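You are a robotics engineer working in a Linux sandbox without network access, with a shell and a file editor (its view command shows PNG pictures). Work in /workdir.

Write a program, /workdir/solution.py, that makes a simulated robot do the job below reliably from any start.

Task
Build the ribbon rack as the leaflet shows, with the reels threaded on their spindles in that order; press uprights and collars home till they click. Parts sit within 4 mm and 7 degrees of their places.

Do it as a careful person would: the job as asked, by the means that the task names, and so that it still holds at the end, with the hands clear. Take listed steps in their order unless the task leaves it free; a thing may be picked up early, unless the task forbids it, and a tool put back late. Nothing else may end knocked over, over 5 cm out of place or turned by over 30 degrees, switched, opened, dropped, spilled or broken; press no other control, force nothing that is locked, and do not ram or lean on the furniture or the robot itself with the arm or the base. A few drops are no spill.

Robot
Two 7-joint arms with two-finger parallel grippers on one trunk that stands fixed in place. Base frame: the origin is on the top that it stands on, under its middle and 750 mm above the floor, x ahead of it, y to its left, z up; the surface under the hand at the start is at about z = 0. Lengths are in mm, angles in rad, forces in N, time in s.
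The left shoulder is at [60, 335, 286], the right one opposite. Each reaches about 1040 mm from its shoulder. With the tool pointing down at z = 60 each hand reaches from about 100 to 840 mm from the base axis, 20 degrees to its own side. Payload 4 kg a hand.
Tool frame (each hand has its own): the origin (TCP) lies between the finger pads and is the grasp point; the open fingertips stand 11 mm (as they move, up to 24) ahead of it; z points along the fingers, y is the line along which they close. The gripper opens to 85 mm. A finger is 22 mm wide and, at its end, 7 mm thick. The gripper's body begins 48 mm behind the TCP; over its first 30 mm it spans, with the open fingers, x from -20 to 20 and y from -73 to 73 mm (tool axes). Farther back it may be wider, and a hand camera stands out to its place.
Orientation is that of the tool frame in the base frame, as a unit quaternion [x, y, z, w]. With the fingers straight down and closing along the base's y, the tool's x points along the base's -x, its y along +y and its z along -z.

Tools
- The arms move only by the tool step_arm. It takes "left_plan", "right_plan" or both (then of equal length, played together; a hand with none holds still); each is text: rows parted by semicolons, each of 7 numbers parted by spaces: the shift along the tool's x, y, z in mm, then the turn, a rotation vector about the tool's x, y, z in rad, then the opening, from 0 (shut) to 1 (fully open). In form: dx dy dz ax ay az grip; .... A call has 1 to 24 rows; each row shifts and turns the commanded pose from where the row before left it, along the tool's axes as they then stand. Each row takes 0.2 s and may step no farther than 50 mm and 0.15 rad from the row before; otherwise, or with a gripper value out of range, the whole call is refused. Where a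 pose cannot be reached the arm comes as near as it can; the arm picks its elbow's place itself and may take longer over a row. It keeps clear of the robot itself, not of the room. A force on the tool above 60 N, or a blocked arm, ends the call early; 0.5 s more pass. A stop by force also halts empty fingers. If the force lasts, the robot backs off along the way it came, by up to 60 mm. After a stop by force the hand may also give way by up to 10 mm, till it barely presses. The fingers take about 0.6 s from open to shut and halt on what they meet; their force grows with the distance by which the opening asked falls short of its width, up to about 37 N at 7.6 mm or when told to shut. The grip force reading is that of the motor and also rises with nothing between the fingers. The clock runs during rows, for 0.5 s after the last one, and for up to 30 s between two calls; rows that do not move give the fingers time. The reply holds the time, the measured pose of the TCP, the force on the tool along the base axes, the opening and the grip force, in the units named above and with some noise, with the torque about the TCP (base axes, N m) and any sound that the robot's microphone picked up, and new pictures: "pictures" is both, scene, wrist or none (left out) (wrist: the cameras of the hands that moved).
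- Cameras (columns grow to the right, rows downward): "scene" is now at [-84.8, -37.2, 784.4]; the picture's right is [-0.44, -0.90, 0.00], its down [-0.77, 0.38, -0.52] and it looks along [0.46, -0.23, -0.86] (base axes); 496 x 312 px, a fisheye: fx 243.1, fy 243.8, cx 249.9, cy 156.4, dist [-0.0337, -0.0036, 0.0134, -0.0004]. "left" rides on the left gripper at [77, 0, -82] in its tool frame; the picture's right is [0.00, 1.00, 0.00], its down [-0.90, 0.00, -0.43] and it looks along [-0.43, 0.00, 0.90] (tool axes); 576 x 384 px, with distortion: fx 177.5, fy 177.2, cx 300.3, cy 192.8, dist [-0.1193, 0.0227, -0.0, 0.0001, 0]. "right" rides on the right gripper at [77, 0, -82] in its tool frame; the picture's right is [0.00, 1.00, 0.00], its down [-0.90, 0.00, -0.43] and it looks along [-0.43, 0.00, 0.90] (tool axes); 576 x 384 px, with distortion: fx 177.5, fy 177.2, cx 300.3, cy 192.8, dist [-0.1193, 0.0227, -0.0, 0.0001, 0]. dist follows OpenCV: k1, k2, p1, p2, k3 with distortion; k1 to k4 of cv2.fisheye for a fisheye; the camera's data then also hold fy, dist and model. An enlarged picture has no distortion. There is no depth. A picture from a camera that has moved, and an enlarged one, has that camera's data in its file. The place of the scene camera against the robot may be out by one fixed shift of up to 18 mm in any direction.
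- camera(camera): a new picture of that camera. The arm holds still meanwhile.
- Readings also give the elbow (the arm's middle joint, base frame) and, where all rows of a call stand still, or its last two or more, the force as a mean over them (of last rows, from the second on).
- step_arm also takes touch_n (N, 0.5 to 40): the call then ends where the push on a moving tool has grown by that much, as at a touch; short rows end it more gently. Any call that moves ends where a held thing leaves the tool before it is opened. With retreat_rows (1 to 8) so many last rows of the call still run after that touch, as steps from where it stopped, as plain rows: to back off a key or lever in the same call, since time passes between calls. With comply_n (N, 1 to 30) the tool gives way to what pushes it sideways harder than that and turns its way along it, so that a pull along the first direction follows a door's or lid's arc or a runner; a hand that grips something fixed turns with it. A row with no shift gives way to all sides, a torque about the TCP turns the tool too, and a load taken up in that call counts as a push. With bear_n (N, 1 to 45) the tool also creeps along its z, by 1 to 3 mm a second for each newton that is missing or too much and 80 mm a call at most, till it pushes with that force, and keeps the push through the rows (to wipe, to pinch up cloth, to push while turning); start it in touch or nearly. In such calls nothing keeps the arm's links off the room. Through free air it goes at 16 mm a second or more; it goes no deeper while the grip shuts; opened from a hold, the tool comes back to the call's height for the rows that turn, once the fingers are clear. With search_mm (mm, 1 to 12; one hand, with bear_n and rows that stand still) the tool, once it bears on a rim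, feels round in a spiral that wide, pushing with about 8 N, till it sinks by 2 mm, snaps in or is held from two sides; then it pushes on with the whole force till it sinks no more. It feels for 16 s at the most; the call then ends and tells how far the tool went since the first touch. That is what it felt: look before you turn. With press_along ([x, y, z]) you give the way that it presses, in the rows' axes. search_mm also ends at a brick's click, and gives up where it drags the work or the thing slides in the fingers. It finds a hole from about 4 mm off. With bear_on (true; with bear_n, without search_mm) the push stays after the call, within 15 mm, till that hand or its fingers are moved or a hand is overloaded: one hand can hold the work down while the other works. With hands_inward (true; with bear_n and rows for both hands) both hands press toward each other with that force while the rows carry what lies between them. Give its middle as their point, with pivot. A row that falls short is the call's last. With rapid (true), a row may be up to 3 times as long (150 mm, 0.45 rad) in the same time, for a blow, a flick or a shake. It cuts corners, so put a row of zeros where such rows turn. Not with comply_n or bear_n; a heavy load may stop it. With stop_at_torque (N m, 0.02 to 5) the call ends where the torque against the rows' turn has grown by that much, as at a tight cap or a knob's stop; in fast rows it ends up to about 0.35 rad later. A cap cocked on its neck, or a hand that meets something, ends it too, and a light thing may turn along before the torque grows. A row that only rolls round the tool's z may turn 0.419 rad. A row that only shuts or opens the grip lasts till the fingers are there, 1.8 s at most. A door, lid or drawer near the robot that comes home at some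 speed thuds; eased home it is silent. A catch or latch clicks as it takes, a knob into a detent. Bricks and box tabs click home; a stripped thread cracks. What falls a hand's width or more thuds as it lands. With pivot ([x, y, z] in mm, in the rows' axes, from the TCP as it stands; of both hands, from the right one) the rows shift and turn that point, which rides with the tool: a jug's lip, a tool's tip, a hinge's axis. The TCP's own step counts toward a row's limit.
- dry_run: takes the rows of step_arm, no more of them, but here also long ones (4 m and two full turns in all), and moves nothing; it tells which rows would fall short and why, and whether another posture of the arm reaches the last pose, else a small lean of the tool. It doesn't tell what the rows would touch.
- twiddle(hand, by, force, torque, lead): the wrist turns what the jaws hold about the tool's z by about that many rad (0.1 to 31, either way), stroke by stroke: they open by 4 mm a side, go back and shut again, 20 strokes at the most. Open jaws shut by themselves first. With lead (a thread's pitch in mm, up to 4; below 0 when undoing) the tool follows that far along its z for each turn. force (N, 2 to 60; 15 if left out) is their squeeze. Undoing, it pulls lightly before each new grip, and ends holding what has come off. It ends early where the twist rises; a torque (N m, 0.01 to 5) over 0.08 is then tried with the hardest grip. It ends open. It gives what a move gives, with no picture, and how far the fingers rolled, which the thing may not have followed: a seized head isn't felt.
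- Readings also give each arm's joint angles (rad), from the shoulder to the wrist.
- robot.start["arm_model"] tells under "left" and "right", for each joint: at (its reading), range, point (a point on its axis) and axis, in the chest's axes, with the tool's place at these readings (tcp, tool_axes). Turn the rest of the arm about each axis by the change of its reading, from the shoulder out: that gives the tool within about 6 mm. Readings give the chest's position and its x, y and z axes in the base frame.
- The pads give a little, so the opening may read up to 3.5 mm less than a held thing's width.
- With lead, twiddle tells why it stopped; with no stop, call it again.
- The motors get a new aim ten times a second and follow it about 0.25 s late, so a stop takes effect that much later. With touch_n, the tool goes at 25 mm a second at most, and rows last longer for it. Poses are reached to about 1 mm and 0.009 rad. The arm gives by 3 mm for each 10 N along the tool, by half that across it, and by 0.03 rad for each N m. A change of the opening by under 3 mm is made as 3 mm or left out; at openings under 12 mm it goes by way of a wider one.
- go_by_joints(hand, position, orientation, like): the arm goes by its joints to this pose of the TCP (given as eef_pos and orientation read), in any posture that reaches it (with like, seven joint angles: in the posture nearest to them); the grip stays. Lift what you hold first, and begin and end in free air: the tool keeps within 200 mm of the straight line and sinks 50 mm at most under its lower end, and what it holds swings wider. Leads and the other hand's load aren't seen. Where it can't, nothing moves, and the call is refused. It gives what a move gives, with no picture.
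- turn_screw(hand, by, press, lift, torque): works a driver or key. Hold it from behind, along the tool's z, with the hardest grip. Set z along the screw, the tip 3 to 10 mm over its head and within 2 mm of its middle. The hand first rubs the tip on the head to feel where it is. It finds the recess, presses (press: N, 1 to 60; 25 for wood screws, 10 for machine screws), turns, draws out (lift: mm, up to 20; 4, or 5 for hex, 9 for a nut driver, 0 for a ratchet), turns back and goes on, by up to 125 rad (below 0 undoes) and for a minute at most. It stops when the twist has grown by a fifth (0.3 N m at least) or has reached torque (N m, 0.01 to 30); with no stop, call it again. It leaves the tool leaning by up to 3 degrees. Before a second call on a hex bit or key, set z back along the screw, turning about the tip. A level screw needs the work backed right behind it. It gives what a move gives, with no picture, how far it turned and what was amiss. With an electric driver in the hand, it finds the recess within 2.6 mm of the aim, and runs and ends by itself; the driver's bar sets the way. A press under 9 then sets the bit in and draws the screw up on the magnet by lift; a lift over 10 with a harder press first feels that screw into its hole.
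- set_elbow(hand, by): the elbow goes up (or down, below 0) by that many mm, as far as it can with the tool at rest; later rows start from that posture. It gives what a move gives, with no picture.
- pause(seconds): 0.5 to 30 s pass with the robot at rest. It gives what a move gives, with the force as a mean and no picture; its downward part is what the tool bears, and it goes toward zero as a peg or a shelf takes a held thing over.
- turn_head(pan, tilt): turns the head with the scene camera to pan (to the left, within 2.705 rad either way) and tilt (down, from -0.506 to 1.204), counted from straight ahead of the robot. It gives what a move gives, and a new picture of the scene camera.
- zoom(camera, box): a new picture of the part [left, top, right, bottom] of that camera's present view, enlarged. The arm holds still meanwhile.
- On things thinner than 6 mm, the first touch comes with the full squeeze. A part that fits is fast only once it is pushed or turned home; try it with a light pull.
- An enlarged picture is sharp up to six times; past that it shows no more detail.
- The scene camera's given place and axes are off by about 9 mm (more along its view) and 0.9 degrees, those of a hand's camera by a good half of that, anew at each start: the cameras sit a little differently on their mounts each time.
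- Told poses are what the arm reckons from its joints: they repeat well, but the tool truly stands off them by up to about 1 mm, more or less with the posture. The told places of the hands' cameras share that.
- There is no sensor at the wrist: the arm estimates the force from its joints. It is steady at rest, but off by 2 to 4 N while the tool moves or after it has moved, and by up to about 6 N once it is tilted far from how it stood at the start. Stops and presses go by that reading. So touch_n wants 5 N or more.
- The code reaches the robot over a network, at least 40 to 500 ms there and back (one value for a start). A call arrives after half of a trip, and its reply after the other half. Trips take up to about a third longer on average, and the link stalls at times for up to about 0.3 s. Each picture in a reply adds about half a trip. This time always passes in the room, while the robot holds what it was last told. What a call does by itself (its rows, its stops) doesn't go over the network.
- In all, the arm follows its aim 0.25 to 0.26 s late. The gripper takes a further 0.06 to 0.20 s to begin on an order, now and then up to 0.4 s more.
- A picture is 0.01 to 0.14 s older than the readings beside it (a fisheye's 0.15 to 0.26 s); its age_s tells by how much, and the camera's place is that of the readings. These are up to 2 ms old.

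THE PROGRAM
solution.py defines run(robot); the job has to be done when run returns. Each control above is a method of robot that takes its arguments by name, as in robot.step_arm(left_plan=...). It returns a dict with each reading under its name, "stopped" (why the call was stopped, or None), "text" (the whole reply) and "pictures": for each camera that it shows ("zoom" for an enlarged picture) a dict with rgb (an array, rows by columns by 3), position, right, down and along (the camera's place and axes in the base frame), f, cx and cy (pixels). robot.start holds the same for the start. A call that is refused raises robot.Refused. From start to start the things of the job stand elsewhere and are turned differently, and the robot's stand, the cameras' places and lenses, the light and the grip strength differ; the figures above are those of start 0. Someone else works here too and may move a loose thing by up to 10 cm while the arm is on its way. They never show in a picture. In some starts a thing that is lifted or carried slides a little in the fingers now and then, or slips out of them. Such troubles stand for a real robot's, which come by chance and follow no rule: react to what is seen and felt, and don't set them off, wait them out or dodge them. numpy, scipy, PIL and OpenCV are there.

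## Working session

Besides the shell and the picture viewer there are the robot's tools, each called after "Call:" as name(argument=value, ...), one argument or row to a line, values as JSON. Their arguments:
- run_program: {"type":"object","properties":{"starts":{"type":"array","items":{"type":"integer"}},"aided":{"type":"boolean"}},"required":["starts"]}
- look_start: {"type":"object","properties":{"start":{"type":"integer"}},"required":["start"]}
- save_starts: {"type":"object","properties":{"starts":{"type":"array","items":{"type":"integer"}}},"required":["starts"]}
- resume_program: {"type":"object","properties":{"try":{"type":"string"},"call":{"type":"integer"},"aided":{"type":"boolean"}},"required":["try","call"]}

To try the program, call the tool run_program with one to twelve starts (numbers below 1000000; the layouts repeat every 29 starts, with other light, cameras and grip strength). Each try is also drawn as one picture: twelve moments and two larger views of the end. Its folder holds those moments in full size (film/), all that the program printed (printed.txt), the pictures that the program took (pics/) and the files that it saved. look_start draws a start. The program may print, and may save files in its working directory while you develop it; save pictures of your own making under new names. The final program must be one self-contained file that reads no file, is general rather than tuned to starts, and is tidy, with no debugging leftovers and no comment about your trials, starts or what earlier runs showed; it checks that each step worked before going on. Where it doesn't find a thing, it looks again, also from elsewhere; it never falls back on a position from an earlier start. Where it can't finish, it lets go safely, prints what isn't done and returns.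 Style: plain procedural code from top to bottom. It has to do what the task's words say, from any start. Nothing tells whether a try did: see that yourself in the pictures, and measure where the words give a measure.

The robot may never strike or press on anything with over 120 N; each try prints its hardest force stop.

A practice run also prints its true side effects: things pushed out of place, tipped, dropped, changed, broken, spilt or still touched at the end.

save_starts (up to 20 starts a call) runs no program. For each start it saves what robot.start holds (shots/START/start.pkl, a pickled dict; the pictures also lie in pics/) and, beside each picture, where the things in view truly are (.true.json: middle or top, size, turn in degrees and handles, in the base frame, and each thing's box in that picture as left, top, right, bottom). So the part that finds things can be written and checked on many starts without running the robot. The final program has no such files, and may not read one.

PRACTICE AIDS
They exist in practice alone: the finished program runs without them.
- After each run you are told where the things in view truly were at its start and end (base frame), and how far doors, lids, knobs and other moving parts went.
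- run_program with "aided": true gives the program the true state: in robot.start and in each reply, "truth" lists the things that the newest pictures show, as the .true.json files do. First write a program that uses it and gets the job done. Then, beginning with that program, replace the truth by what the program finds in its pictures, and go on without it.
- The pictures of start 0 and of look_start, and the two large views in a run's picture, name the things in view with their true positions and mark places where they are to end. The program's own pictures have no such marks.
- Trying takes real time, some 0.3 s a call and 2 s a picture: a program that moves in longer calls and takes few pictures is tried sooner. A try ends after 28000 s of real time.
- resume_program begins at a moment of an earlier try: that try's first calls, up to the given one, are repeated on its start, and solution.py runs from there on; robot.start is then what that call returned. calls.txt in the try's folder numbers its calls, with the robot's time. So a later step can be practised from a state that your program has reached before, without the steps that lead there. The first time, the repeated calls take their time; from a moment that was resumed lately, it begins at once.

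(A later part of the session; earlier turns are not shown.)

```bash
cd /workdir; cat src/c_vision.py src/d_look.py
```

```text
# ---------------------------------------------------------------- pictures and model fitting

def camera_of(picture):
    axes = Rotation.from_matrix(np.array([picture['right'], picture['down'], picture['along']]).T).as_matrix()
    return pose(picture['position'], axes)


def eye_pose(view):
    return view['told'] @ HANDS[view['hand']]['correction']


def pixels(view, points):
    local = placed(inverse(eye_pose(view)), points)
    return local[..., :2] / np.maximum(local[..., 2:], 1) * view['f'] + view['centre']


def snap(hand, points, margin=12.0):
    """An enlarged picture of these points from where the hand stands."""
    state = HANDS[hand]
    lens = state['lens']
    local = placed(inverse(tool_pose(hand) @ state['mount'] @ state['correction']), np.reshape(points, (-1, 3)))
    depth = np.maximum(local[:, 2:], 20)
    rays = np.clip(np.vstack([(local[:, :2] - margin) / depth, (local[:, :2] + margin) / depth]), (-1.7, -1.2), (1.7, 1.2))
    low, high = rays.min(0), rays.max(0)
    corners = np.array([low, high, (low[0], high[1]), (high[0], low[1])])
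    r2 = (corners ** 2).sum(1, keepdims=True)
    spots = corners * (1 + lens['dist'][0] * r2 + lens['dist'][1] * r2 ** 2) * lens['f'] + (lens['cx'], lens['cy'])
    size = np.array(lens['rgb'].shape[1::-1])
    first = np.clip(spots.min(0), 0, size - 40)
    last = np.clip(spots.max(0), first + 40, size)
    picture = STATE['robot'].zoom(camera=hand, box=[int(v) for v in (*first, *np.ceil(last))])['pictures']['zoom']
    return view_of(hand, picture, tool_pose(hand), float(reading(hand, 'gripper_width')))


def view_of(hand, picture, tool, opening):
    rgb = np.asarray(picture['rgb'], np.float32)
    return {'hand': hand, 'rgb': cv2.GaussianBlur(rgb, (0, 0), 0.8), 'told': camera_of(picture), 'f': picture['f'],
            'centre': np.array([picture['cx'], picture['cy']]), 'tool': tool, 'opening': round(float(opening))}


def outline_of(part):
    """Corners of the box round a part."""
    return placed(part['pose'], block(*np.c_[part['shape']['low'], part['shape']['high']].ravel()))


def sample(image, spots):
    flat = spots.reshape(-1, 2).astype(np.float32)
    rows = -(-len(flat) // 1024)
    grid = np.resize(flat, (rows, 1024, 2))
    values = cv2.remap(image, grid, None, cv2.INTER_LINEAR, borderMode=cv2.BORDER_REPLICATE)
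    return values.reshape(rows * 1024, -1)[:len(flat)].reshape(*spots.shape[:-1], -1)


def in_sight(view, points, but=None):
    """Which points lie in the picture and are hidden neither by the hand nor by a known part."""
    eye, spots = eye_pose(view)[:3, 3], pixels(view, points)
    seen = ((spots > 4) & (spots < np.array(view['rgb'].shape[1::-1]) - 5)).all(1)
    blockers = [(fingers_shape(view['opening']), view['tool'], 1.5)]
    blockers += [(part['shape'], part['pose'], -0.3) for part in PARTS.values() if part['name'] != but]
    for shape, frame, grow in blockers:
        if seen.any():
            seen[seen] = ~hidden_by(shape, frame, points[seen], eye, grow)
    return seen


@lru_cache(maxsize=None)
def fingers_shape(opening):
    return make_shape(hand_shape(opening)['pieces'][:8], spacing=0)


def edges_from(eye, shape, frame):
    """Edge samples of the shape, in its own axes, that face the eye."""
    local = placed(inverse(frame), eye)
    edges = [shape['edges']]
    for radius, z0, z1 in shape['rods']:
        if np.hypot(*local[:2]) > 1.5 * radius:
            half = np.arccos(radius / np.hypot(*local[:2]))
            for bearing in np.arctan2(local[1], local[0]) + np.array([-half, half]):
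                x, y = radius * np.cos(bearing), radius * np.sin(bearing)
                edges.append(line((x, y, z0), (x, y, z1), 3.0))
    edges = np.vstack(edges)
    across = np.linalg.norm(np.cross(unit(local - edges[:, :3]), edges[:, 3:]), axis=1) > 0.25
    return edges[across & ~hidden_by(shape, frame, placed(frame, edges[:, :3]), eye, -0.7)]


def edges_in(view, part, frame):
    """Edge samples of the part, in its own axes, that the view would show with the part at this pose."""
    edges = edges_from(eye_pose(view)[:3, 3], part['shape'], frame)
    return edges[in_sight(view, placed(frame, edges[:, :3]), part['name'])]


def edge_offsets(view, points, directions, reach):
    """For each edge sample: its pixel, its normal, how far along that the picture has an edge, and how clear that is."""
    spots = pixels(view, points)
    along = unit(pixels(view, points + 0.1 * directions) - spots)
    normal = along[:, ::-1] * (-1, 1)
    steps = np.arange(-reach - 1.5, reach + 1.6, 0.5)
    probes = (spots[:, None, None] + steps[:, None, None] * normal[:, None, None]
              + np.arange(-2, 3)[:, None] * along[:, None, None])
    profile = sample(view['rgb'], probes).mean(2)
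    slope = np.linalg.norm(profile[:, 2:] - profile[:, :-2], axis=2) * 11 / np.sqrt(profile.mean((1, 2))[:, None] + 8)
    before, here, after, steps = slope[:, :-2], slope[:, 1:-1], slope[:, 2:], steps[2:-2]
    merit = np.where((here >= before) & (here > after), np.sqrt(here) * np.exp(-(steps / reach) ** 2), 0)
    best = np.arange(len(points)), merit.argmax(1)
    offset = steps[best[1]] + 0.25 * (before[best] - after[best]) / (before[best] - 2 * here[best] + after[best] - 1e-9)
    clear = np.where(merit[best] > 0, np.clip((here[best] - 2) / 8, 0, 1), 0)
    return spots, normal, np.where(clear > 0, offset, 0), clear


def edge_terms(view, part, frame, edges, reach):
    """For each edge sample: its offset (px), weight, slope against a small move of the part, and clearness."""
    eye = eye_pose(view)
    points = placed(frame, edges[:, :3])
    local = placed(inverse(eye), points)
    reach = float(np.clip(reach * view['f'] / np.median(local[:, 2]), 2.0, 24.0))
    _, normal, offset, clear = edge_offsets(view, points, edges[:, 3:] @ frame[:3, :3].T, reach)
    slope = view['f'] / local[:, 2:] * np.c_[normal, -(normal * local[:, :2]).sum(1) / local[:, 2]] @ eye[:3, :3].T
    weight = clear / (1 + (offset / (0.35 * reach)) ** 2) ** 2
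    return offset, weight, np.c_[slope, np.cross(points - frame[:3, 3], slope)], clear


def nudged(frame, move):
    return pose(frame[:3, 3] + move[:3], turn(move[3:]) @ frame[:3, :3])


def move_between(start, end):
    return np.r_[end[:3, 3] - start[:3, 3], turn_of(end[:3, :3] @ start[:3, :3].T)]


def freedom(shift, degrees, axes=np.eye(3), pivot=(0, 0, 0)):
    """How firmly a fit holds to its first guess: the spread along and about these axes, at a pivot off the origin."""
    spread = np.r_[np.broadcast_to(shift, 3), np.radians(np.broadcast_to(degrees, 3))]
    lever = np.eye(6)
    lever[:3, 3:] = np.cross(np.eye(3), pivot).T
    scaled = np.kron(np.eye(2), axes.T) @ lever / spread[:, None]
    return scaled.T @ scaled


def fit(part, views, firm, reach=4.0, guess=None):
    """Fits the part's edges to the views. Returns its pose and the share of its edges that the pictures bear out."""
    guess = part['pose'] if guess is None else guess
    frame, shown = guess, []
    for i, now in enumerate(np.r_[np.geomspace(reach, 0.6, 7), 0.6]):
        if i % 3 == 0:
            shown = [(view, edges_in(view, part, frame)) for view in views]
            shown = [(view, edges) for view, edges in shown if len(edges) > 7]
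        normal = firm.copy()
        pull = -firm @ move_between(guess, frame)
        agreed = []
        for view, edges in shown:
            offset, weight, slope, clear = edge_terms(view, part, frame, edges, now)
            weight = weight * 0.5 * min(1.0, 0.8 / now)
            normal += slope.T @ (slope * weight[:, None])
            pull += slope.T @ (offset * weight)
            allowed = np.maximum(1.2, 0.5 * np.linalg.norm(slope[:, :3], axis=1))
            agreed.append(np.minimum(1, 2 * clear) / (1 + np.abs(offset / allowed) ** 4))
        if not agreed:
            return guess, 0.0
        frame = nudged(frame, np.linalg.solve(normal, pull))
    return frame, float(np.concatenate(agreed).mean())


def edge_field(image, blur):
    """For each pixel the doubled direction of its colour edge, up to 1 long, smeared over blur pixels."""
    soft = np.sqrt(image + 8) * 22
    dx, dy = cv2.Sobel(soft, cv2.CV_32F, 1, 0) / 8, cv2.Sobel(soft, cv2.CV_32F, 0, 1) / 8
    xx, yy, xy = (dx * dx).sum(2), (dy * dy).sum(2), (dx * dy).sum(2)
    field = np.dstack([xx - yy, 2 * xy]) / (xx + yy + 40)[..., None]
    return cv2.GaussianBlur(field, (0, 0), blur)


def across_doubled(along):
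    """What the edge field holds on edges that run along these directions."""
    return np.stack([along[..., 1] ** 2 - along[..., 0] ** 2, -2 * along[..., 0] * along[..., 1]], -1)


def best_guesses(part, views, guesses, blur=1.5, count=3, apart=4.0):
    """Of many poses close to the part's, the few whose edges agree best with the views."""
    guesses = np.reshape(guesses, (-1, 4, 4))
    score = np.zeros(len(guesses))
    for view in views:
        edges = edges_in(view, part, part['pose'])
        if len(edges) < 8:
            continue
        edges = edges[::-(-len(edges) // 150)]
        scale = view['f'] / np.linalg.norm(placed(part['pose'], edges[:, :3].mean(0)) - eye_pose(view)[:3, 3])
        field = edge_field(view['rgb'], max(1.0, blur * scale))
        points = edges[:, :3] @ guesses[:, :3, :3].transpose(0, 2, 1) + guesses[:, None, :3, 3]
        spots = pixels(view, points)
        along = unit(pixels(view, points + 0.1 * edges[:, 3:] @ guesses[:, :3, :3].transpose(0, 2, 1)) - spots)
        score += (sample(field, spots) * across_doubled(along)).sum(2).mean(1)
    marks = part['shape']['low'], part['shape']['high']
    chosen = []
    for i in np.argsort(-score)[:400]:
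        if all(np.abs(placed(guesses[i], marks) - placed(other, marks)).max() > apart for other in chosen):
            chosen.append(guesses[i])
            if len(chosen) == count:
                break
    return chosen


def best_fit(part, views, firm, guesses, reach=3.0):
    return max((fit(part, views, firm, reach, guess) for guess in guesses), key=lambda found: found[1])


def near(frame, reach=8.0, step=2.0, yaws=(0,), heights=(0,)):
    """The pose, shifted and turned about the vertical in small steps."""
    steps = np.arange(-reach, reach + 0.1, step)
    turned = [nudged(frame, np.radians([0, 0, 0, 0, 0, yaw])) for yaw in yaws]
    return [shifted(each, (x, y, z)) for each in turned for x in steps for y in steps for z in heights]


def line_of_sight(view, part):
    """The step towards the camera that raises the part by 1 mm."""
    ray = eye_pose(view)[:3, 3] - placed(part['pose'], middle_of(part['shape']))
    return ray / ray[2]


def look_alikes(part, ray):
    """Poses of a loose part that differ in height, slant or end for end, and look much the same along the ray."""
    middle, leans = pose(middle_of(part['shape'])), np.linspace(-0.6, 0.6, 11)
    frame = part['pose'] @ middle
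    if abs(frame[2, 2]) < 0.7:
        flips = (pose(), spun(X, 180)) if part['kind'] in ('spindle', *ROLLS) else (pose(),)
        turned = [pointed(each, each[:3, 2] + lean * ray) @ flip for each in near(frame, 0, 1, range(-6, 7, 3))
                  for lean in np.linspace(-0.18, 0.18, 7) for flip in flips]
        leaned = [each @ pose((0, 0, z)) for each in turned for z in range(-36, 37, 3)]
    else:
        top = pose(part['shape']['high'] * Z)
        leaned = [pointed(frame @ top, (x, y, 1)) @ inverse(pivot) for x in leans for y in leans for pivot in (top, pose())]
    slides = np.array([pose(up * ray) for up in range(-8, 25, 4)])
    return (slides[:, None] @ np.array(leaned) @ inverse(middle)).reshape(-1, 4, 4)


def above_ground(part, frames):
    """At which of these poses the part's core lies clear of the table and of the large things."""
    shape = part['shape']
    core = middle_of(shape) + np.linspace(-0.4, 0.4, 9)[:, None] * (shape['high'] - shape['low']) * Z
    points = (core @ frames[:, :3, :3].transpose(0, 2, 1) + frames[:, None, :3, 3]).reshape(-1, 3)
    clear = points[:, 2] > -1
    for other in PARTS.values():
        if other['kind'] in ('tray', 'mat', 'base', 'rack'):
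            clear &= distances_to(other, points) > -1
    return clear.reshape(len(frames), -1).all(1)


def fit_loose(part, views, ray):
    """Fits a part whose height and slant are hardly known. Returns its pose and the share borne out."""
    guesses, fits = look_alikes(part, ray), [(part['pose'], 0.0)]
    for rough in best_guesses(part, views, guesses[above_ground(part, guesses)], 1.5, 8, 4):
        for guess in best_guesses(part, views, near(rough, 3, 1.5, (-1, 0, 1), (-3, 0, 3)), 0.8, 1):
            fits.append(fit(part, views, freedom(6, 6), 3.0, guess))
    return max(fits, key=lambda found: found[1] * above_ground(part, found[0][None])[0])


def fit_camera(hand, part, views):
    """Fits the camera's true place on the hand, and the pose of a part on the table. Returns whether the views agree."""
    guess, sightings = part['pose'], []
    for view in views:
        guesses = best_guesses(part, [view], near(guess, 18, 2, (-1.5, 0, 1.5), (-12, -8, -4, 0, 4, 8, 12)), count=6, apart=3)
        frame, share = best_fit(part, [view], freedom(20, 3), guesses)
        if share > 0.8:
            sightings.append((view['told'], inverse(eye_pose(view)) @ frame))
    if len(sightings) < 4:
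        return False

    def misfit(move):
        frame, correction = nudged(guess, move[:6]), nudged(np.eye(4), move[6:])
        errors = [move_between(frame, told @ correction @ seen) / np.repeat((0.4, 0.005), 3) for told, seen in sightings]
        return np.concatenate(errors + [move / (30, 30, 0.1, 1e-4, 1e-4, 1, 4, 4, 4, 0.006, 0.006, 0.006)])

    best = least_squares(misfit, np.zeros(12), loss='soft_l1', x_scale='jac')
    part['pose'], HANDS[hand]['correction'] = nudged(guess, best.x[:6]), nudged(np.eye(4), best.x[6:])
    return np.sqrt(np.mean(best.fun ** 2)) < 2
# ---------------------------------------------------------------- looking

def lookout(point, distance, yaw, slant=0.0, pitch=0.0):
    """The tool's pose at which the camera sees the point at this distance, slant degrees towards the fingers."""
    frame, slant = downward(yaw, pitch), np.radians(slant)
    return shifted(frame, point - placed(frame, (77 - distance * np.sin(slant), 0, distance * np.cos(slant) - 82)))


def snap_part(hand, part, margin=14.0):
    """An enlarged picture of as much of the part as the hand's camera can see from where it stands."""
    state = HANDS[hand]
    wide = dict(view_of(hand, state['lens'], tool_pose(hand), reading(hand, 'gripper_width')), told=tool_pose(hand) @ state['mount'])
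    edges = edges_in(wide, part, part['pose'])
    return snap(hand, placed(part['pose'], edges[:, :3]) if len(edges) > 20 else outline_of(part), margin)


def calibrate(hand):
    """Looks at the base from all round to learn how the camera truly sits on the hand."""
    base, side = PARTS['base'], 1 if hand == 'left' else -1
    middle, views = placed(base['pose'], (0, 0, BASE_TOP)), []
    for yaw, distance, slant in ((0, 330, 8), (0, 215, 8), (90, 235, 8), (180, 215, 8), (180, 330, 8), (250, 280, 8),
                                 (135, 290, 0), (45, 290, 0), (90, 350, 0), (215, 350, 0)):
        goal = lookout(middle, distance, side * yaw, slant)
        if clearance([goal], 85) > 18 and travel(hand, goal):
            views.append(snap(hand, outline_of(base), 14))
            if len(views) >= 6 and fit_camera(hand, base, views):
                return
    if not fit_camera(hand, base, views):
        raise Trouble(f'the {hand} camera does not see the base well')


def refit(part, views, reach=8.0):
    """Fits a resting part anew, close to where it is thought to be. Returns its pose and the share borne out."""
    kind, frame = part['kind'], part['pose']
    guesses = near(frame, reach, yaws=(-2, 0, 2))
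    if kind in ('base', 'rack', 'tray', 'mat', 'leaflet'):
        firm = freedom((20, 20, 0.5), (0.15, 0.15, 10))
    elif kind == 'upright':
        firm = freedom((10, 10, 1), (0.01, 0.01, 5))
    elif part['on'] is PARTS['tray'] and kind != 'bar':
        firm, leans = freedom((0.2, 0.2, 0.01), 2), np.linspace(-0.05, 0.05, 11)
        guesses = [pointed(frame, (x, y, 1)) for x in leans for y in leans]
    else:
        firm, guesses = freedom((10, 10, 3), (4, 4, 5)), near(frame, reach, yaws=(-2, 0, 2), heights=(-4, 0, 4))
    frame, share = best_fit(part, views, firm, [frame] + best_guesses(part, views, guesses))
    if part['shape']['rods'] and kind != 'collar' and abs(frame[2, 2]) < 0.7:
        frame, share = best_fit(part, views, firm, [frame @ pose((0, 0, z)) for z in (0, -9, -6, -3, 3, 6, 9)], 2.0)
    return frame, share


def check_part(part, views):
    """Whether the views show the part about where it is thought to be; if so, its pose is put right."""
    frame, share = refit(part, views)
    if share > GOOD_FIT:
        move_part(part, frame)
    return share > GOOD_FIT


def check_held(hand):
    """Measures how the part lies in the fingers, in which it may have slid or swung. Returns whether that worked."""
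    part, tool = HANDS[hand]['held'], tool_pose(hand)
    view = snap_part(hand, part, 10)
    pad = tool @ pose((0, 0, fingertip(grip_width(part)) - 10))
    slips = [pad @ pose((x, 0, z)) @ spun(Y, angle) @ inverse(pad) @ part['pose']
             for x in range(-10, 11, 2) for z in range(-6, 17, 2) for angle in range(-24, 25, 3)]
    square = 0.01 if part['kind'] == 'upright' else 0.6
    firm = freedom((4, 0.7, 4), (square, 5, square), tool[:3, :3], pad[:3, 3] - part['pose'][:3, 3])
    frame, share = best_fit(part, [view], firm, [part['pose']] + best_guesses(part, [view], slips, blur=1.0, apart=3), 2.0)
    if share > GOOD_FIT - 0.1:
        part['pose'], part['in_hand'] = frame, inverse(tool) @ frame
    return share > GOOD_FIT - 0.1
```

```bash
cd /workdir; cat src/da_survey.py src/db_search.py src/e_handle.py
```

```text
# ---------------------------------------------------------------- finding things

def on_plane(view, spots, height):
    """Where the rays through these pixels meet the level plane at this height."""
    eye = eye_pose(view)
    rays = np.c_[(np.reshape(spots, (-1, 2)) - view['centre']) / view['f'], np.ones(np.size(spots) // 2)] @ eye[:3, :3].T
    return eye[:3, 3] + rays * (height - eye[2, 3]) / np.minimum(rays[:, 2:], -0.2)


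def matches(view, shape, turns, height, scale, count, apart):
    """The best matches of the shape's outline from above, turned in each of these ways, at this height in the view."""
    rows, columns = view['rgb'].shape[:2]
    corners = on_plane(view, [(0, 0), (columns, 0), (0, rows), (columns, rows)], height)[:, :2]
    low, high = np.maximum(corners.min(0), WORK_AREA[0]), np.minimum(corners.max(0), WORK_AREA[1])
    grid = np.stack(np.meshgrid(np.arange(low[0], high[0], scale), np.arange(low[1], high[1], scale), height), -1)[:, :, 0]
    few = grid[::4, ::4]
    seen = in_sight(view, few.reshape(-1, 3)).reshape(few.shape[:2]).astype(np.float32)
    field = edge_field(sample(view['rgb'], pixels(view, grid)), 1.0) * cv2.resize(seen, grid.shape[1::-1])[..., None]
    best, best_turn = np.full(grid.shape[:2], -1.0, np.float32), np.zeros(grid.shape[:2], int)
    for i, frame in enumerate(turns):
        edges = edges_from(1e4 * Z, shape, frame)
        spots = np.round(placed(frame, edges[:, :3])[:, :2] / scale).astype(int)
        along = unit(edges[:, 3:] @ frame[:2, :3].T)
        half = np.abs(spots).max(0)
        kernel = np.zeros((*(2 * half[::-1] + 1), 2), np.float32)
        np.add.at(kernel, tuple((spots + half).T[::-1]), across_doubled(along) / len(edges))
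        score = sum(cv2.filter2D(field[..., k], -1, kernel[..., k], borderType=cv2.BORDER_CONSTANT) for k in (0, 1))
        best_turn[score > best] = i
        best = np.maximum(best, score)
    size = 2 * int(apart / scale) + 1
    peaks = np.argwhere(best >= cv2.dilate(best, np.ones((size, size))))
    peaks = peaks[np.argsort(-best[tuple(peaks.T)])[:count]]
    return [(float(best[r, c]), shifted(turns[best_turn[r, c]], grid[r, c] * (1, 1, 0))) for r, c in peaks]


def find_flat(kind, views, height, yaws, spins=(0,)):
    """Adds the best match for a large flat thing that lies apart from the known ones. Returns the view that shows it."""
    found = [(0.55, None, None)]
    for view in views:
        for _, frame in matches(view, shape_of(kind), [spun(Z, yaw) for yaw in yaws], height, 3.0, 4, 30):
            for spin in spins if all(gap(frame, part['pose'])[0] > 150 for part in PARTS.values()) else ():
                part = new_part(kind, kind, frame @ spun(Z, spin))
                part['pose'], share = fit(part, [view], freedom((20, 20, 8), (1, 1, 5)), 6.0)
                seen = len(edges_in(view, part, part['pose'])) / len(part['shape']['edges'])
                found.append((share * seen ** 0.3, view, part['pose']))
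    _, view, frame = max(found, key=lambda each: each[0])
    if view is not None:
        if kind == 'base':
            strips = [placed(frame, line((-70, y, BASE_TOP + 1), (70, y, BASE_TOP + 1))[:, :3]) for y in (-82, 82)]
            front, back = (np.median(sample(view['rgb'], pixels(view, strip)), axis=0) for strip in strips)
            frame = frame if front[1] / front[0] > back[1] / back[0] else frame @ spun(Z, 180)
        add_part(kind, kind, pose(frame[:3, 3] * (1, 1, 0)) @ spun(Z, yaw_of(frame)))
    return view


def bench_axes():
    """Midway between tray and mat, with x from the tray to the mat."""
    tray, mat = PARTS['tray']['pose'][:3, 3], PARTS['mat']['pose'][:3, 3]
    return pose((tray + mat) / 2 * (1, 1, 0)) @ spun(Z, np.degrees(np.arctan2(mat[1] - tray[1], mat[0] - tray[0])))


def find_leaflet(views):
    """The leaflet's easel, where there is one, stands between the work and the robot."""
    bench, found = bench_axes(), []
    part = new_part('leaflet', 'leaflet', bench @ pose((0, 220, 0)))
    guesses = [bench @ pose((x, y, 0)) @ spun(Z, yaw)
               for x in range(-150, 151, 6) for y in range(160, 300, 4) for yaw in range(-12, 13, 2)]
    for view in views:
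        found.append(best_fit(part, [view], freedom((20, 20, 5), (1, 1, 3)), best_guesses(part, [view], guesses, 4.0, 5, 12), 8.0))
    frame, share = max(found, key=lambda each: each[1])
    if share > 0.45:
        add_part('leaflet', 'leaflet', frame)


def look_down(spot, regions, height=HIGH, margin=0):
    """Pictures of regions (sets of points), taken from above the spot, with the hand at this height or higher."""
    for height in np.arange(height, HIGH + 1, 30):
        goal = lookout(spot[:3, 3], (height + 82) / np.cos(np.radians(9)), yaw_of(spot) - 90, 9)
        stretch = {hand: np.linalg.norm(placed(goal, (0, 0, -309)) - STATE['shoulders'][hand]) for hand in HANDS}
        for hand in sorted(HANDS, key=lambda hand: abs(stretch[hand] - 560)):
            if stretch[hand] < 730 and clearance([goal], 85) > 20:
                park(other_hand(hand))
                if HANDS[hand]['grip'] < 1:
                    set_opening(hand, 85)
                if travel(hand, goal):
                    return [snap(hand, region, margin) for region in regions]
    return []


def tile(spot, y, width, depth):
    return placed(spot, block(-width / 2, width / 2, y - depth / 2, y + depth / 2, 10, 10))


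def find_bench():
    """Finds base, tray, mat and leaflet, from more and more places. Returns the pictures."""
    views = []
    for spots in (((480, -230), (450, 130)), ((560, -80), (330, 60)), ((330, -300), (500, 330))):
        for x, y in spots:
            spot = pose((x, y, 0)) @ spun(Z, 90)
            views += look_down(spot, [tile(spot, 0, 800, 530)])
        for kind, height, most, spins in (('base', BASE_TOP, 180, (0, 180)), ('tray', MAT_TOP, 180, (0, 180)), ('mat', MAT_TOP, 90, (0,))):
            if kind not in PARTS and find_flat(kind, views, height, range(0, most, 2), spins) is None:
                break
        else:
            find_leaflet(views)
            return views
    raise Trouble('base, tray and mat were not all found')


def look_round(again):
    """Pictures of the whole bench; each time again they are taken from other places."""
    x, y = ((0, 0), (70, 40), (-70, -40), (-20, 90))[again % 4]
    spots = [bench_axes() @ pose((along + x, y, 0)) for along in (-360, -160, 110, 300)]
    if gap(HANDS['left']['aim'], bench_axes())[0] < gap(HANDS['right']['aim'], bench_axes())[0]:
        spots.reverse()
    return [view for spot in spots for view in look_down(spot, [tile(spot, y, 430, 286) for y in (-110, 110)])]
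def settled(part, ray):
    """The part's pose, slid along the line of sight till it rests on the table or on other parts."""
    skin = placed(part['pose'], part['shape']['skin'])

    def free(up):
        moves = [up * ray + (x, y, 0) for x in (0, -4, 4) for y in (0, -4, 4)]
        return skin[:, 2].min() + up > 0 and any(all(distance_to(other, skin + move) > 0 for other in PARTS.values()) for move in moves)

    was_free = free(0)
    for up in np.arange(0, 14, 0.5) * (-1 if was_free else 1):
        if free(up) != was_free:
            return shifted(part['pose'], up * ray)
    return part['pose']


def colour_of(view, part):
    """Hue, saturation and brightness."""
    middle = middle_of(part['shape'])
    points = placed(part['pose'], middle + 0.75 * (part['shape']['skin'] - middle))
    rgb = np.median(sample(view['rgb'], pixels(view, points)), axis=0)
    return cv2.cvtColor(np.float32([[rgb]]) / 255, cv2.COLOR_RGB2HSV)[0, 0]


def colour_gap(colour, kind):
    if kind not in COLOURS:
        return 0.0
    chroma = [saturation * np.exp(1j * np.radians(hue)) for hue, saturation, _ in (colour, COLOURS[kind])]
    return np.hypot(abs(chroma[0] - chroma[1]), 0.4 * (colour[2] - COLOURS[kind][2]))


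def sightings(kind, views, on_side, height, count):
    """What may be loose parts of this kind, with their middles at about this height."""
    shape = shape_of(kind)
    sides = (90, -90) if kind == 'upright' else (90,)
    turns = [spun(Z, yaw) @ spun(Y, side) for side in sides for yaw in range(0, 360, 3)] if on_side else [pose()]
    turns = [each @ pose(-middle_of(shape)) for each in turns]
    top, scale = 0 if on_side else shape['high'][2], 2.5 if kind == 'upright' else 1.5
    rough = [(score, shifted(frame, height * Z), view) for view in views
             for score, frame in matches(view, shape, turns, height + top, scale, count, 20)]
    taken = [placed(part['pose'], middle_of(part['shape'])) for part in PARTS.values() if part['on'] is None and is_small(part)]
    found = []
    for _, frame, view in sorted(rough, key=lambda each: -each[0]):
        middle = placed(frame, middle_of(shape))
        if len(found) < count and all(np.hypot(*(middle - other)[:2]) > 15 for other in taken):
            taken.append(middle)
            part = new_part('sighting', kind, frame)
            ray = line_of_sight(view, part)
            part['pose'], share = fit_loose(part, [view], ray)
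            seen = len(edges_in(view, part, part['pose'])) / len(edges_from(eye_pose(view)[:3, 3], shape, part['pose']))
            found.append({'share': share * seen ** 0.2, 'colour': colour_of(view, part), 'ray': ray, 'rough': frame, 'part': part})
    return found


def look_closely(part, ray):
    """Fits a part to two close pictures from either side. Returns whether they bear out its shape and colour."""
    spot = pose(placed(part['pose'], middle_of(part['shape'])) * (1, 1, 0), bench_axes()[:3, :3])
    views = [view for x, y in ((-80, 50), (80, 10)) for view in look_down(spot @ pose((x, y, 0)), [outline_of(part)], 200, 25)]
    if not views:
        return False
    part['pose'] = fit_loose(part, views, ray)[0]
    merits = [fit(part, [view], freedom(2, 0.5), 2.0)[1] - colour_gap(colour_of(view, part), part['kind']) for view in views]
    return np.mean(merits) > GOOD_FIT - 0.1


def search(kinds, views, on_side, height):
    """Looks for the lost parts of these kinds, which have about the same shape, and tells them apart by colour."""
    lost = [part for part in LOST.values() if part['kind'] in kinds]
    found = sightings(lost[0]['kind'], views, on_side, height, len(lost) + 5) if lost else []
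    while lost and found:
        merit = np.array([[each['share'] - colour_gap(each['colour'], part['kind']) for each in found] for part in lost])
        i, j = np.unravel_index(merit.argmax(), merit.shape)
        part, sighting = lost[i], found.pop(j)
        if merit[i, j] < 0.4:
            break
        if part['kind'] in UPPER_REELS + LOWER_REELS and not on_side:
            top = sighting['part']['pose'] @ pose(sighting['part']['shape']['high'] * Z)
            part['pose'] = top @ pose(-part['shape']['high'] * Z)
            part['pose'], sure = settled(part, sighting['ray']), merit[i, j] > GOOD_FIT
        else:
            part['pose'] = sighting['rough']
            sure = look_closely(part, sighting['ray'])
        if sure:
            find(lost.pop(i), part['pose'], None)


def is_shown(part, views):
    """Whether the views that see most of the part bear it out; if so, its pose is put right."""
    counts = [len(edges_in(view, part, part['pose'])) * view['f'] for view in views]
    return any(check_part(part, [views[i]]) for i in np.argsort(counts)[:-4:-1] if counts[i] > 0.4 * max(counts))


def take_stock():
    """Looks over the whole bench: which parts are still where they were, and where the others are."""
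    views = look_round(STATE['rounds'])
    STATE['rounds'] += 1
    for part in list(PARTS.values()):
        bare = not any(other['on'] is part for other in PARTS.values())
        if is_small(part) and bare and part['on'] in (None, PARTS['tray']) and not is_shown(part, views):
            lose(part)
    for part in list(LOST.values()):
        for on, seat in part.pop('seats', ()):
            part.update(pose=on['pose'] @ seat, on=on)
            if is_shown(part, views) and gap(part['pose'], on['pose'] @ seat)[0] < 10:
                find(part, part['pose'], on)
                break
    search(['upright'], views, True, 22)
    for roll in ROLLS:
        search([roll], views, True, 32)
    search(UPPER_REELS + LOWER_REELS, views, False, 18)
    for kind, on_side, height in (('spindle', True, 16), ('bar', True, 15), ('collar', False, 11)):
        search([kind], views, on_side, height)
# ---------------------------------------------------------------- choosing grips

def round_grip(part, height, pitch, beyond):
    """Fingers across a round part at this height, pitched off its axis, with the tips so far beyond that axis."""
    return pose((0, 0, height)) @ downward(0, pitch) @ pose((0, 0, beyond - fingertip(grip_width(part))))


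def grips_of(part):
    """Ways to hold the part: cost, and the tool's pose in the part's axes."""
    kind = part['kind']
    if kind == 'upright':
        return [(cost, pose((0, 18, 66)) @ downward(yaw)) for cost, yaw in ((0, 90), (6, -90))]
    if kind == 'collar':
        return [(0, round_grip(part, 0, 0, 3.5))]
    if kind == 'spindle':
        return [(cost + extra + more, round_grip(part, height, pitch, beyond)) for more, beyond in ((0, 8), (2, 5), (6, 2))
                for cost, height in ((0, 50), (1, 75), (4, 105)) for extra, pitch in ((0, -55), (2, 55), (3, -72), (4, 72))]
    if kind == 'bar':
        return [(cost + extra, round_grip(part, height, pitch, beyond))
                for cost, height, beyond in ((0, 0, 6), (3, 0, 3), (4, -25, 5), (4, 25, 5))
                for extra, pitch in ((0, 90), (0, -90), (1, 60), (1, -60), (1, 120), (1, -120))]
    if kind in ROLLS:
        return [(cost + extra, round_grip(part, height, pitch, beyond)) for cost, beyond in ((0, 10), (3, 7))
                for extra, height, pitch in ((0, 72, 72), (1, 73, 60), (2, 72, 85), (3, 82, 52), (5, 96, 45))]
    half = reel_width(kind) / 2
    return [(0, round_grip(part, 0, 27, (half - 6.5) / 0.89)), (12, round_grip(part, 0, 0, half - 1.5))]


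def spins_of(part, step):
    return [pose()] if part['kind'] == 'upright' else [spun(Z, angle) for angle in range(0, 360, step)]


def awkwardness(hand, tool):
    """A cost for stretching far and for leaning the tool; infinite where the pose is out of the question."""
    stretch = np.linalg.norm(placed(tool, (0, 0, -309)) - STATE['shoulders'][hand])
    lean = angle_between(tool[:3, 2], -Z)
    return np.inf if stretch > 726 or lean > 88 else (max(0, stretch - 660) / 20) ** 2 + lean / 20


def tightness(room):
    return np.inf if room < 1 else max(0, 7 - room) ** 2


def backed(tool, by):
    return tool @ pose((0, 0, -by))


def ways_to_take(hand, part, grip):
    """Tool poses with this grip on the part, each with its cost."""
    ways, width = [], grip_width(part)
    for spin in spins_of(part, 15):
        tool = part['pose'] @ spin @ grip
        cost = awkwardness(hand, tool) + gap(HANDS[hand]['aim'], tool)[1] / 90
        if cost < np.inf:
            cost += tightness(min(clearance([tool, shifted(tool, 20 * Z)], width, None, [part['name']], 7),
                                  clearance([backed(tool, d) for d in (0, 12, 35, 70)], width + SPARE_OPENING, None, [part['name']], 7)))
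        if cost < np.inf:
            ways.append((cost, tool))
    return sorted(ways, key=lambda way: way[0])


def way_in(tool, place, step=3.0):
    """The tool's path from the entry above a place down to this pose, at which the part sits in it."""
    stops = [shifted(tool, place['on']['pose'][:3, :3] @ offset) for offset in place['way']] + [tool]
    return stops[:1] + [frame for a, b in zip(stops, stops[1:]) for frame in between(a, b, step)]


def way_out(tool, place):
    return [backed(tool, d) for d in range(10, 70, 10)] if place['seat'][2, 2] < 0.5 else way_in(tool, place, 12)[-2::-1]


def ways_to_put(hand, part, in_hand, place):
    """Tool poses that put the part in its place, with any spin about its axis, each with its cost."""
    ways, width = [], grip_width(part)
    for spin in spins_of(part, 15 if place['seat'][2, 2] > 0.5 else 5):
        tool = place['on']['pose'] @ place['seat'] @ spin @ inverse(in_hand)
        cost = awkwardness(hand, tool) + awkwardness(hand, shifted(tool, place['way'][0][2] * Z)) / 4
        if cost < np.inf:
            room = clearance([tool] + way_out(tool, place)[::2], width + RELEASE_OPENING, None, [part['name']], 7)
            cost += tightness(room if room < 1 else clearance(way_in(tool, place, 12), width, None, [part['name']], room))
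        if cost < np.inf:
            ways.append((cost, tool))
    return sorted(ways, key=lambda way: way[0])


def lookout_for(tool, place):
    """Beside the entry, so that the held part does not hide its place from the camera."""
    return shifted(way_in(tool, place, 1e3)[0], -place['aside'] * unit(tool[:3, 0] * (1, 1, 0)))


def can_carry(hand, joints, start, tool, place, opening, load):
    found = route(hand, joints, start, lookout_for(tool, place), opening, load)
    return found is not None and follow(hand, found[1], way_in(tool, place, 30)) is not None


def choose_grip(part, place, hands):
    """The hand and its pose on the part that get the part to its place with the most room and ease."""
    width, arrivals = grip_width(part), {}
    queue = [(8 * rank + cost + 3, hand, grip, None, None) for rank, hand in enumerate(hands) for cost, grip in grips_of(part)]
    for _ in range(500):
        if not queue:
            break
        queue.sort(key=lambda option: -option[0])
        cost, hand, grip, take, put = queue.pop()
        if take is None:
            takes = ways_to_take(hand, part, grip)[:8]
            puts = ways_to_put(hand, part, inverse(grip), place)[:6] if takes else []
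            queue += [(cost - 3 + a + b + gap(take, put)[1] / 90, hand, grip, take, put) for a, take in takes for b, put in puts]
            continue
        lifted, key = shifted(take, LIFT * Z), (hand, take.tobytes())
        if key not in arrivals:
            found = route(hand, reading(hand, 'joint angles'), HANDS[hand]['aim'], backed(take, 70), width + SPARE_OPENING, None)
            arrivals[key] = found and follow(hand, found[1], between(backed(take, 70), take) + between(take, lifted))
        if arrivals[key] is not None:
            part['hand'] = hand
            fits = can_carry(hand, arrivals[key], lifted, put, place, width, (part['shape'], inverse(grip)))
            del part['hand']
            if fits:
                return hand, inverse(part['pose']) @ take
    raise Trouble(f"there is no way to get the {part['name']} to its place")
```

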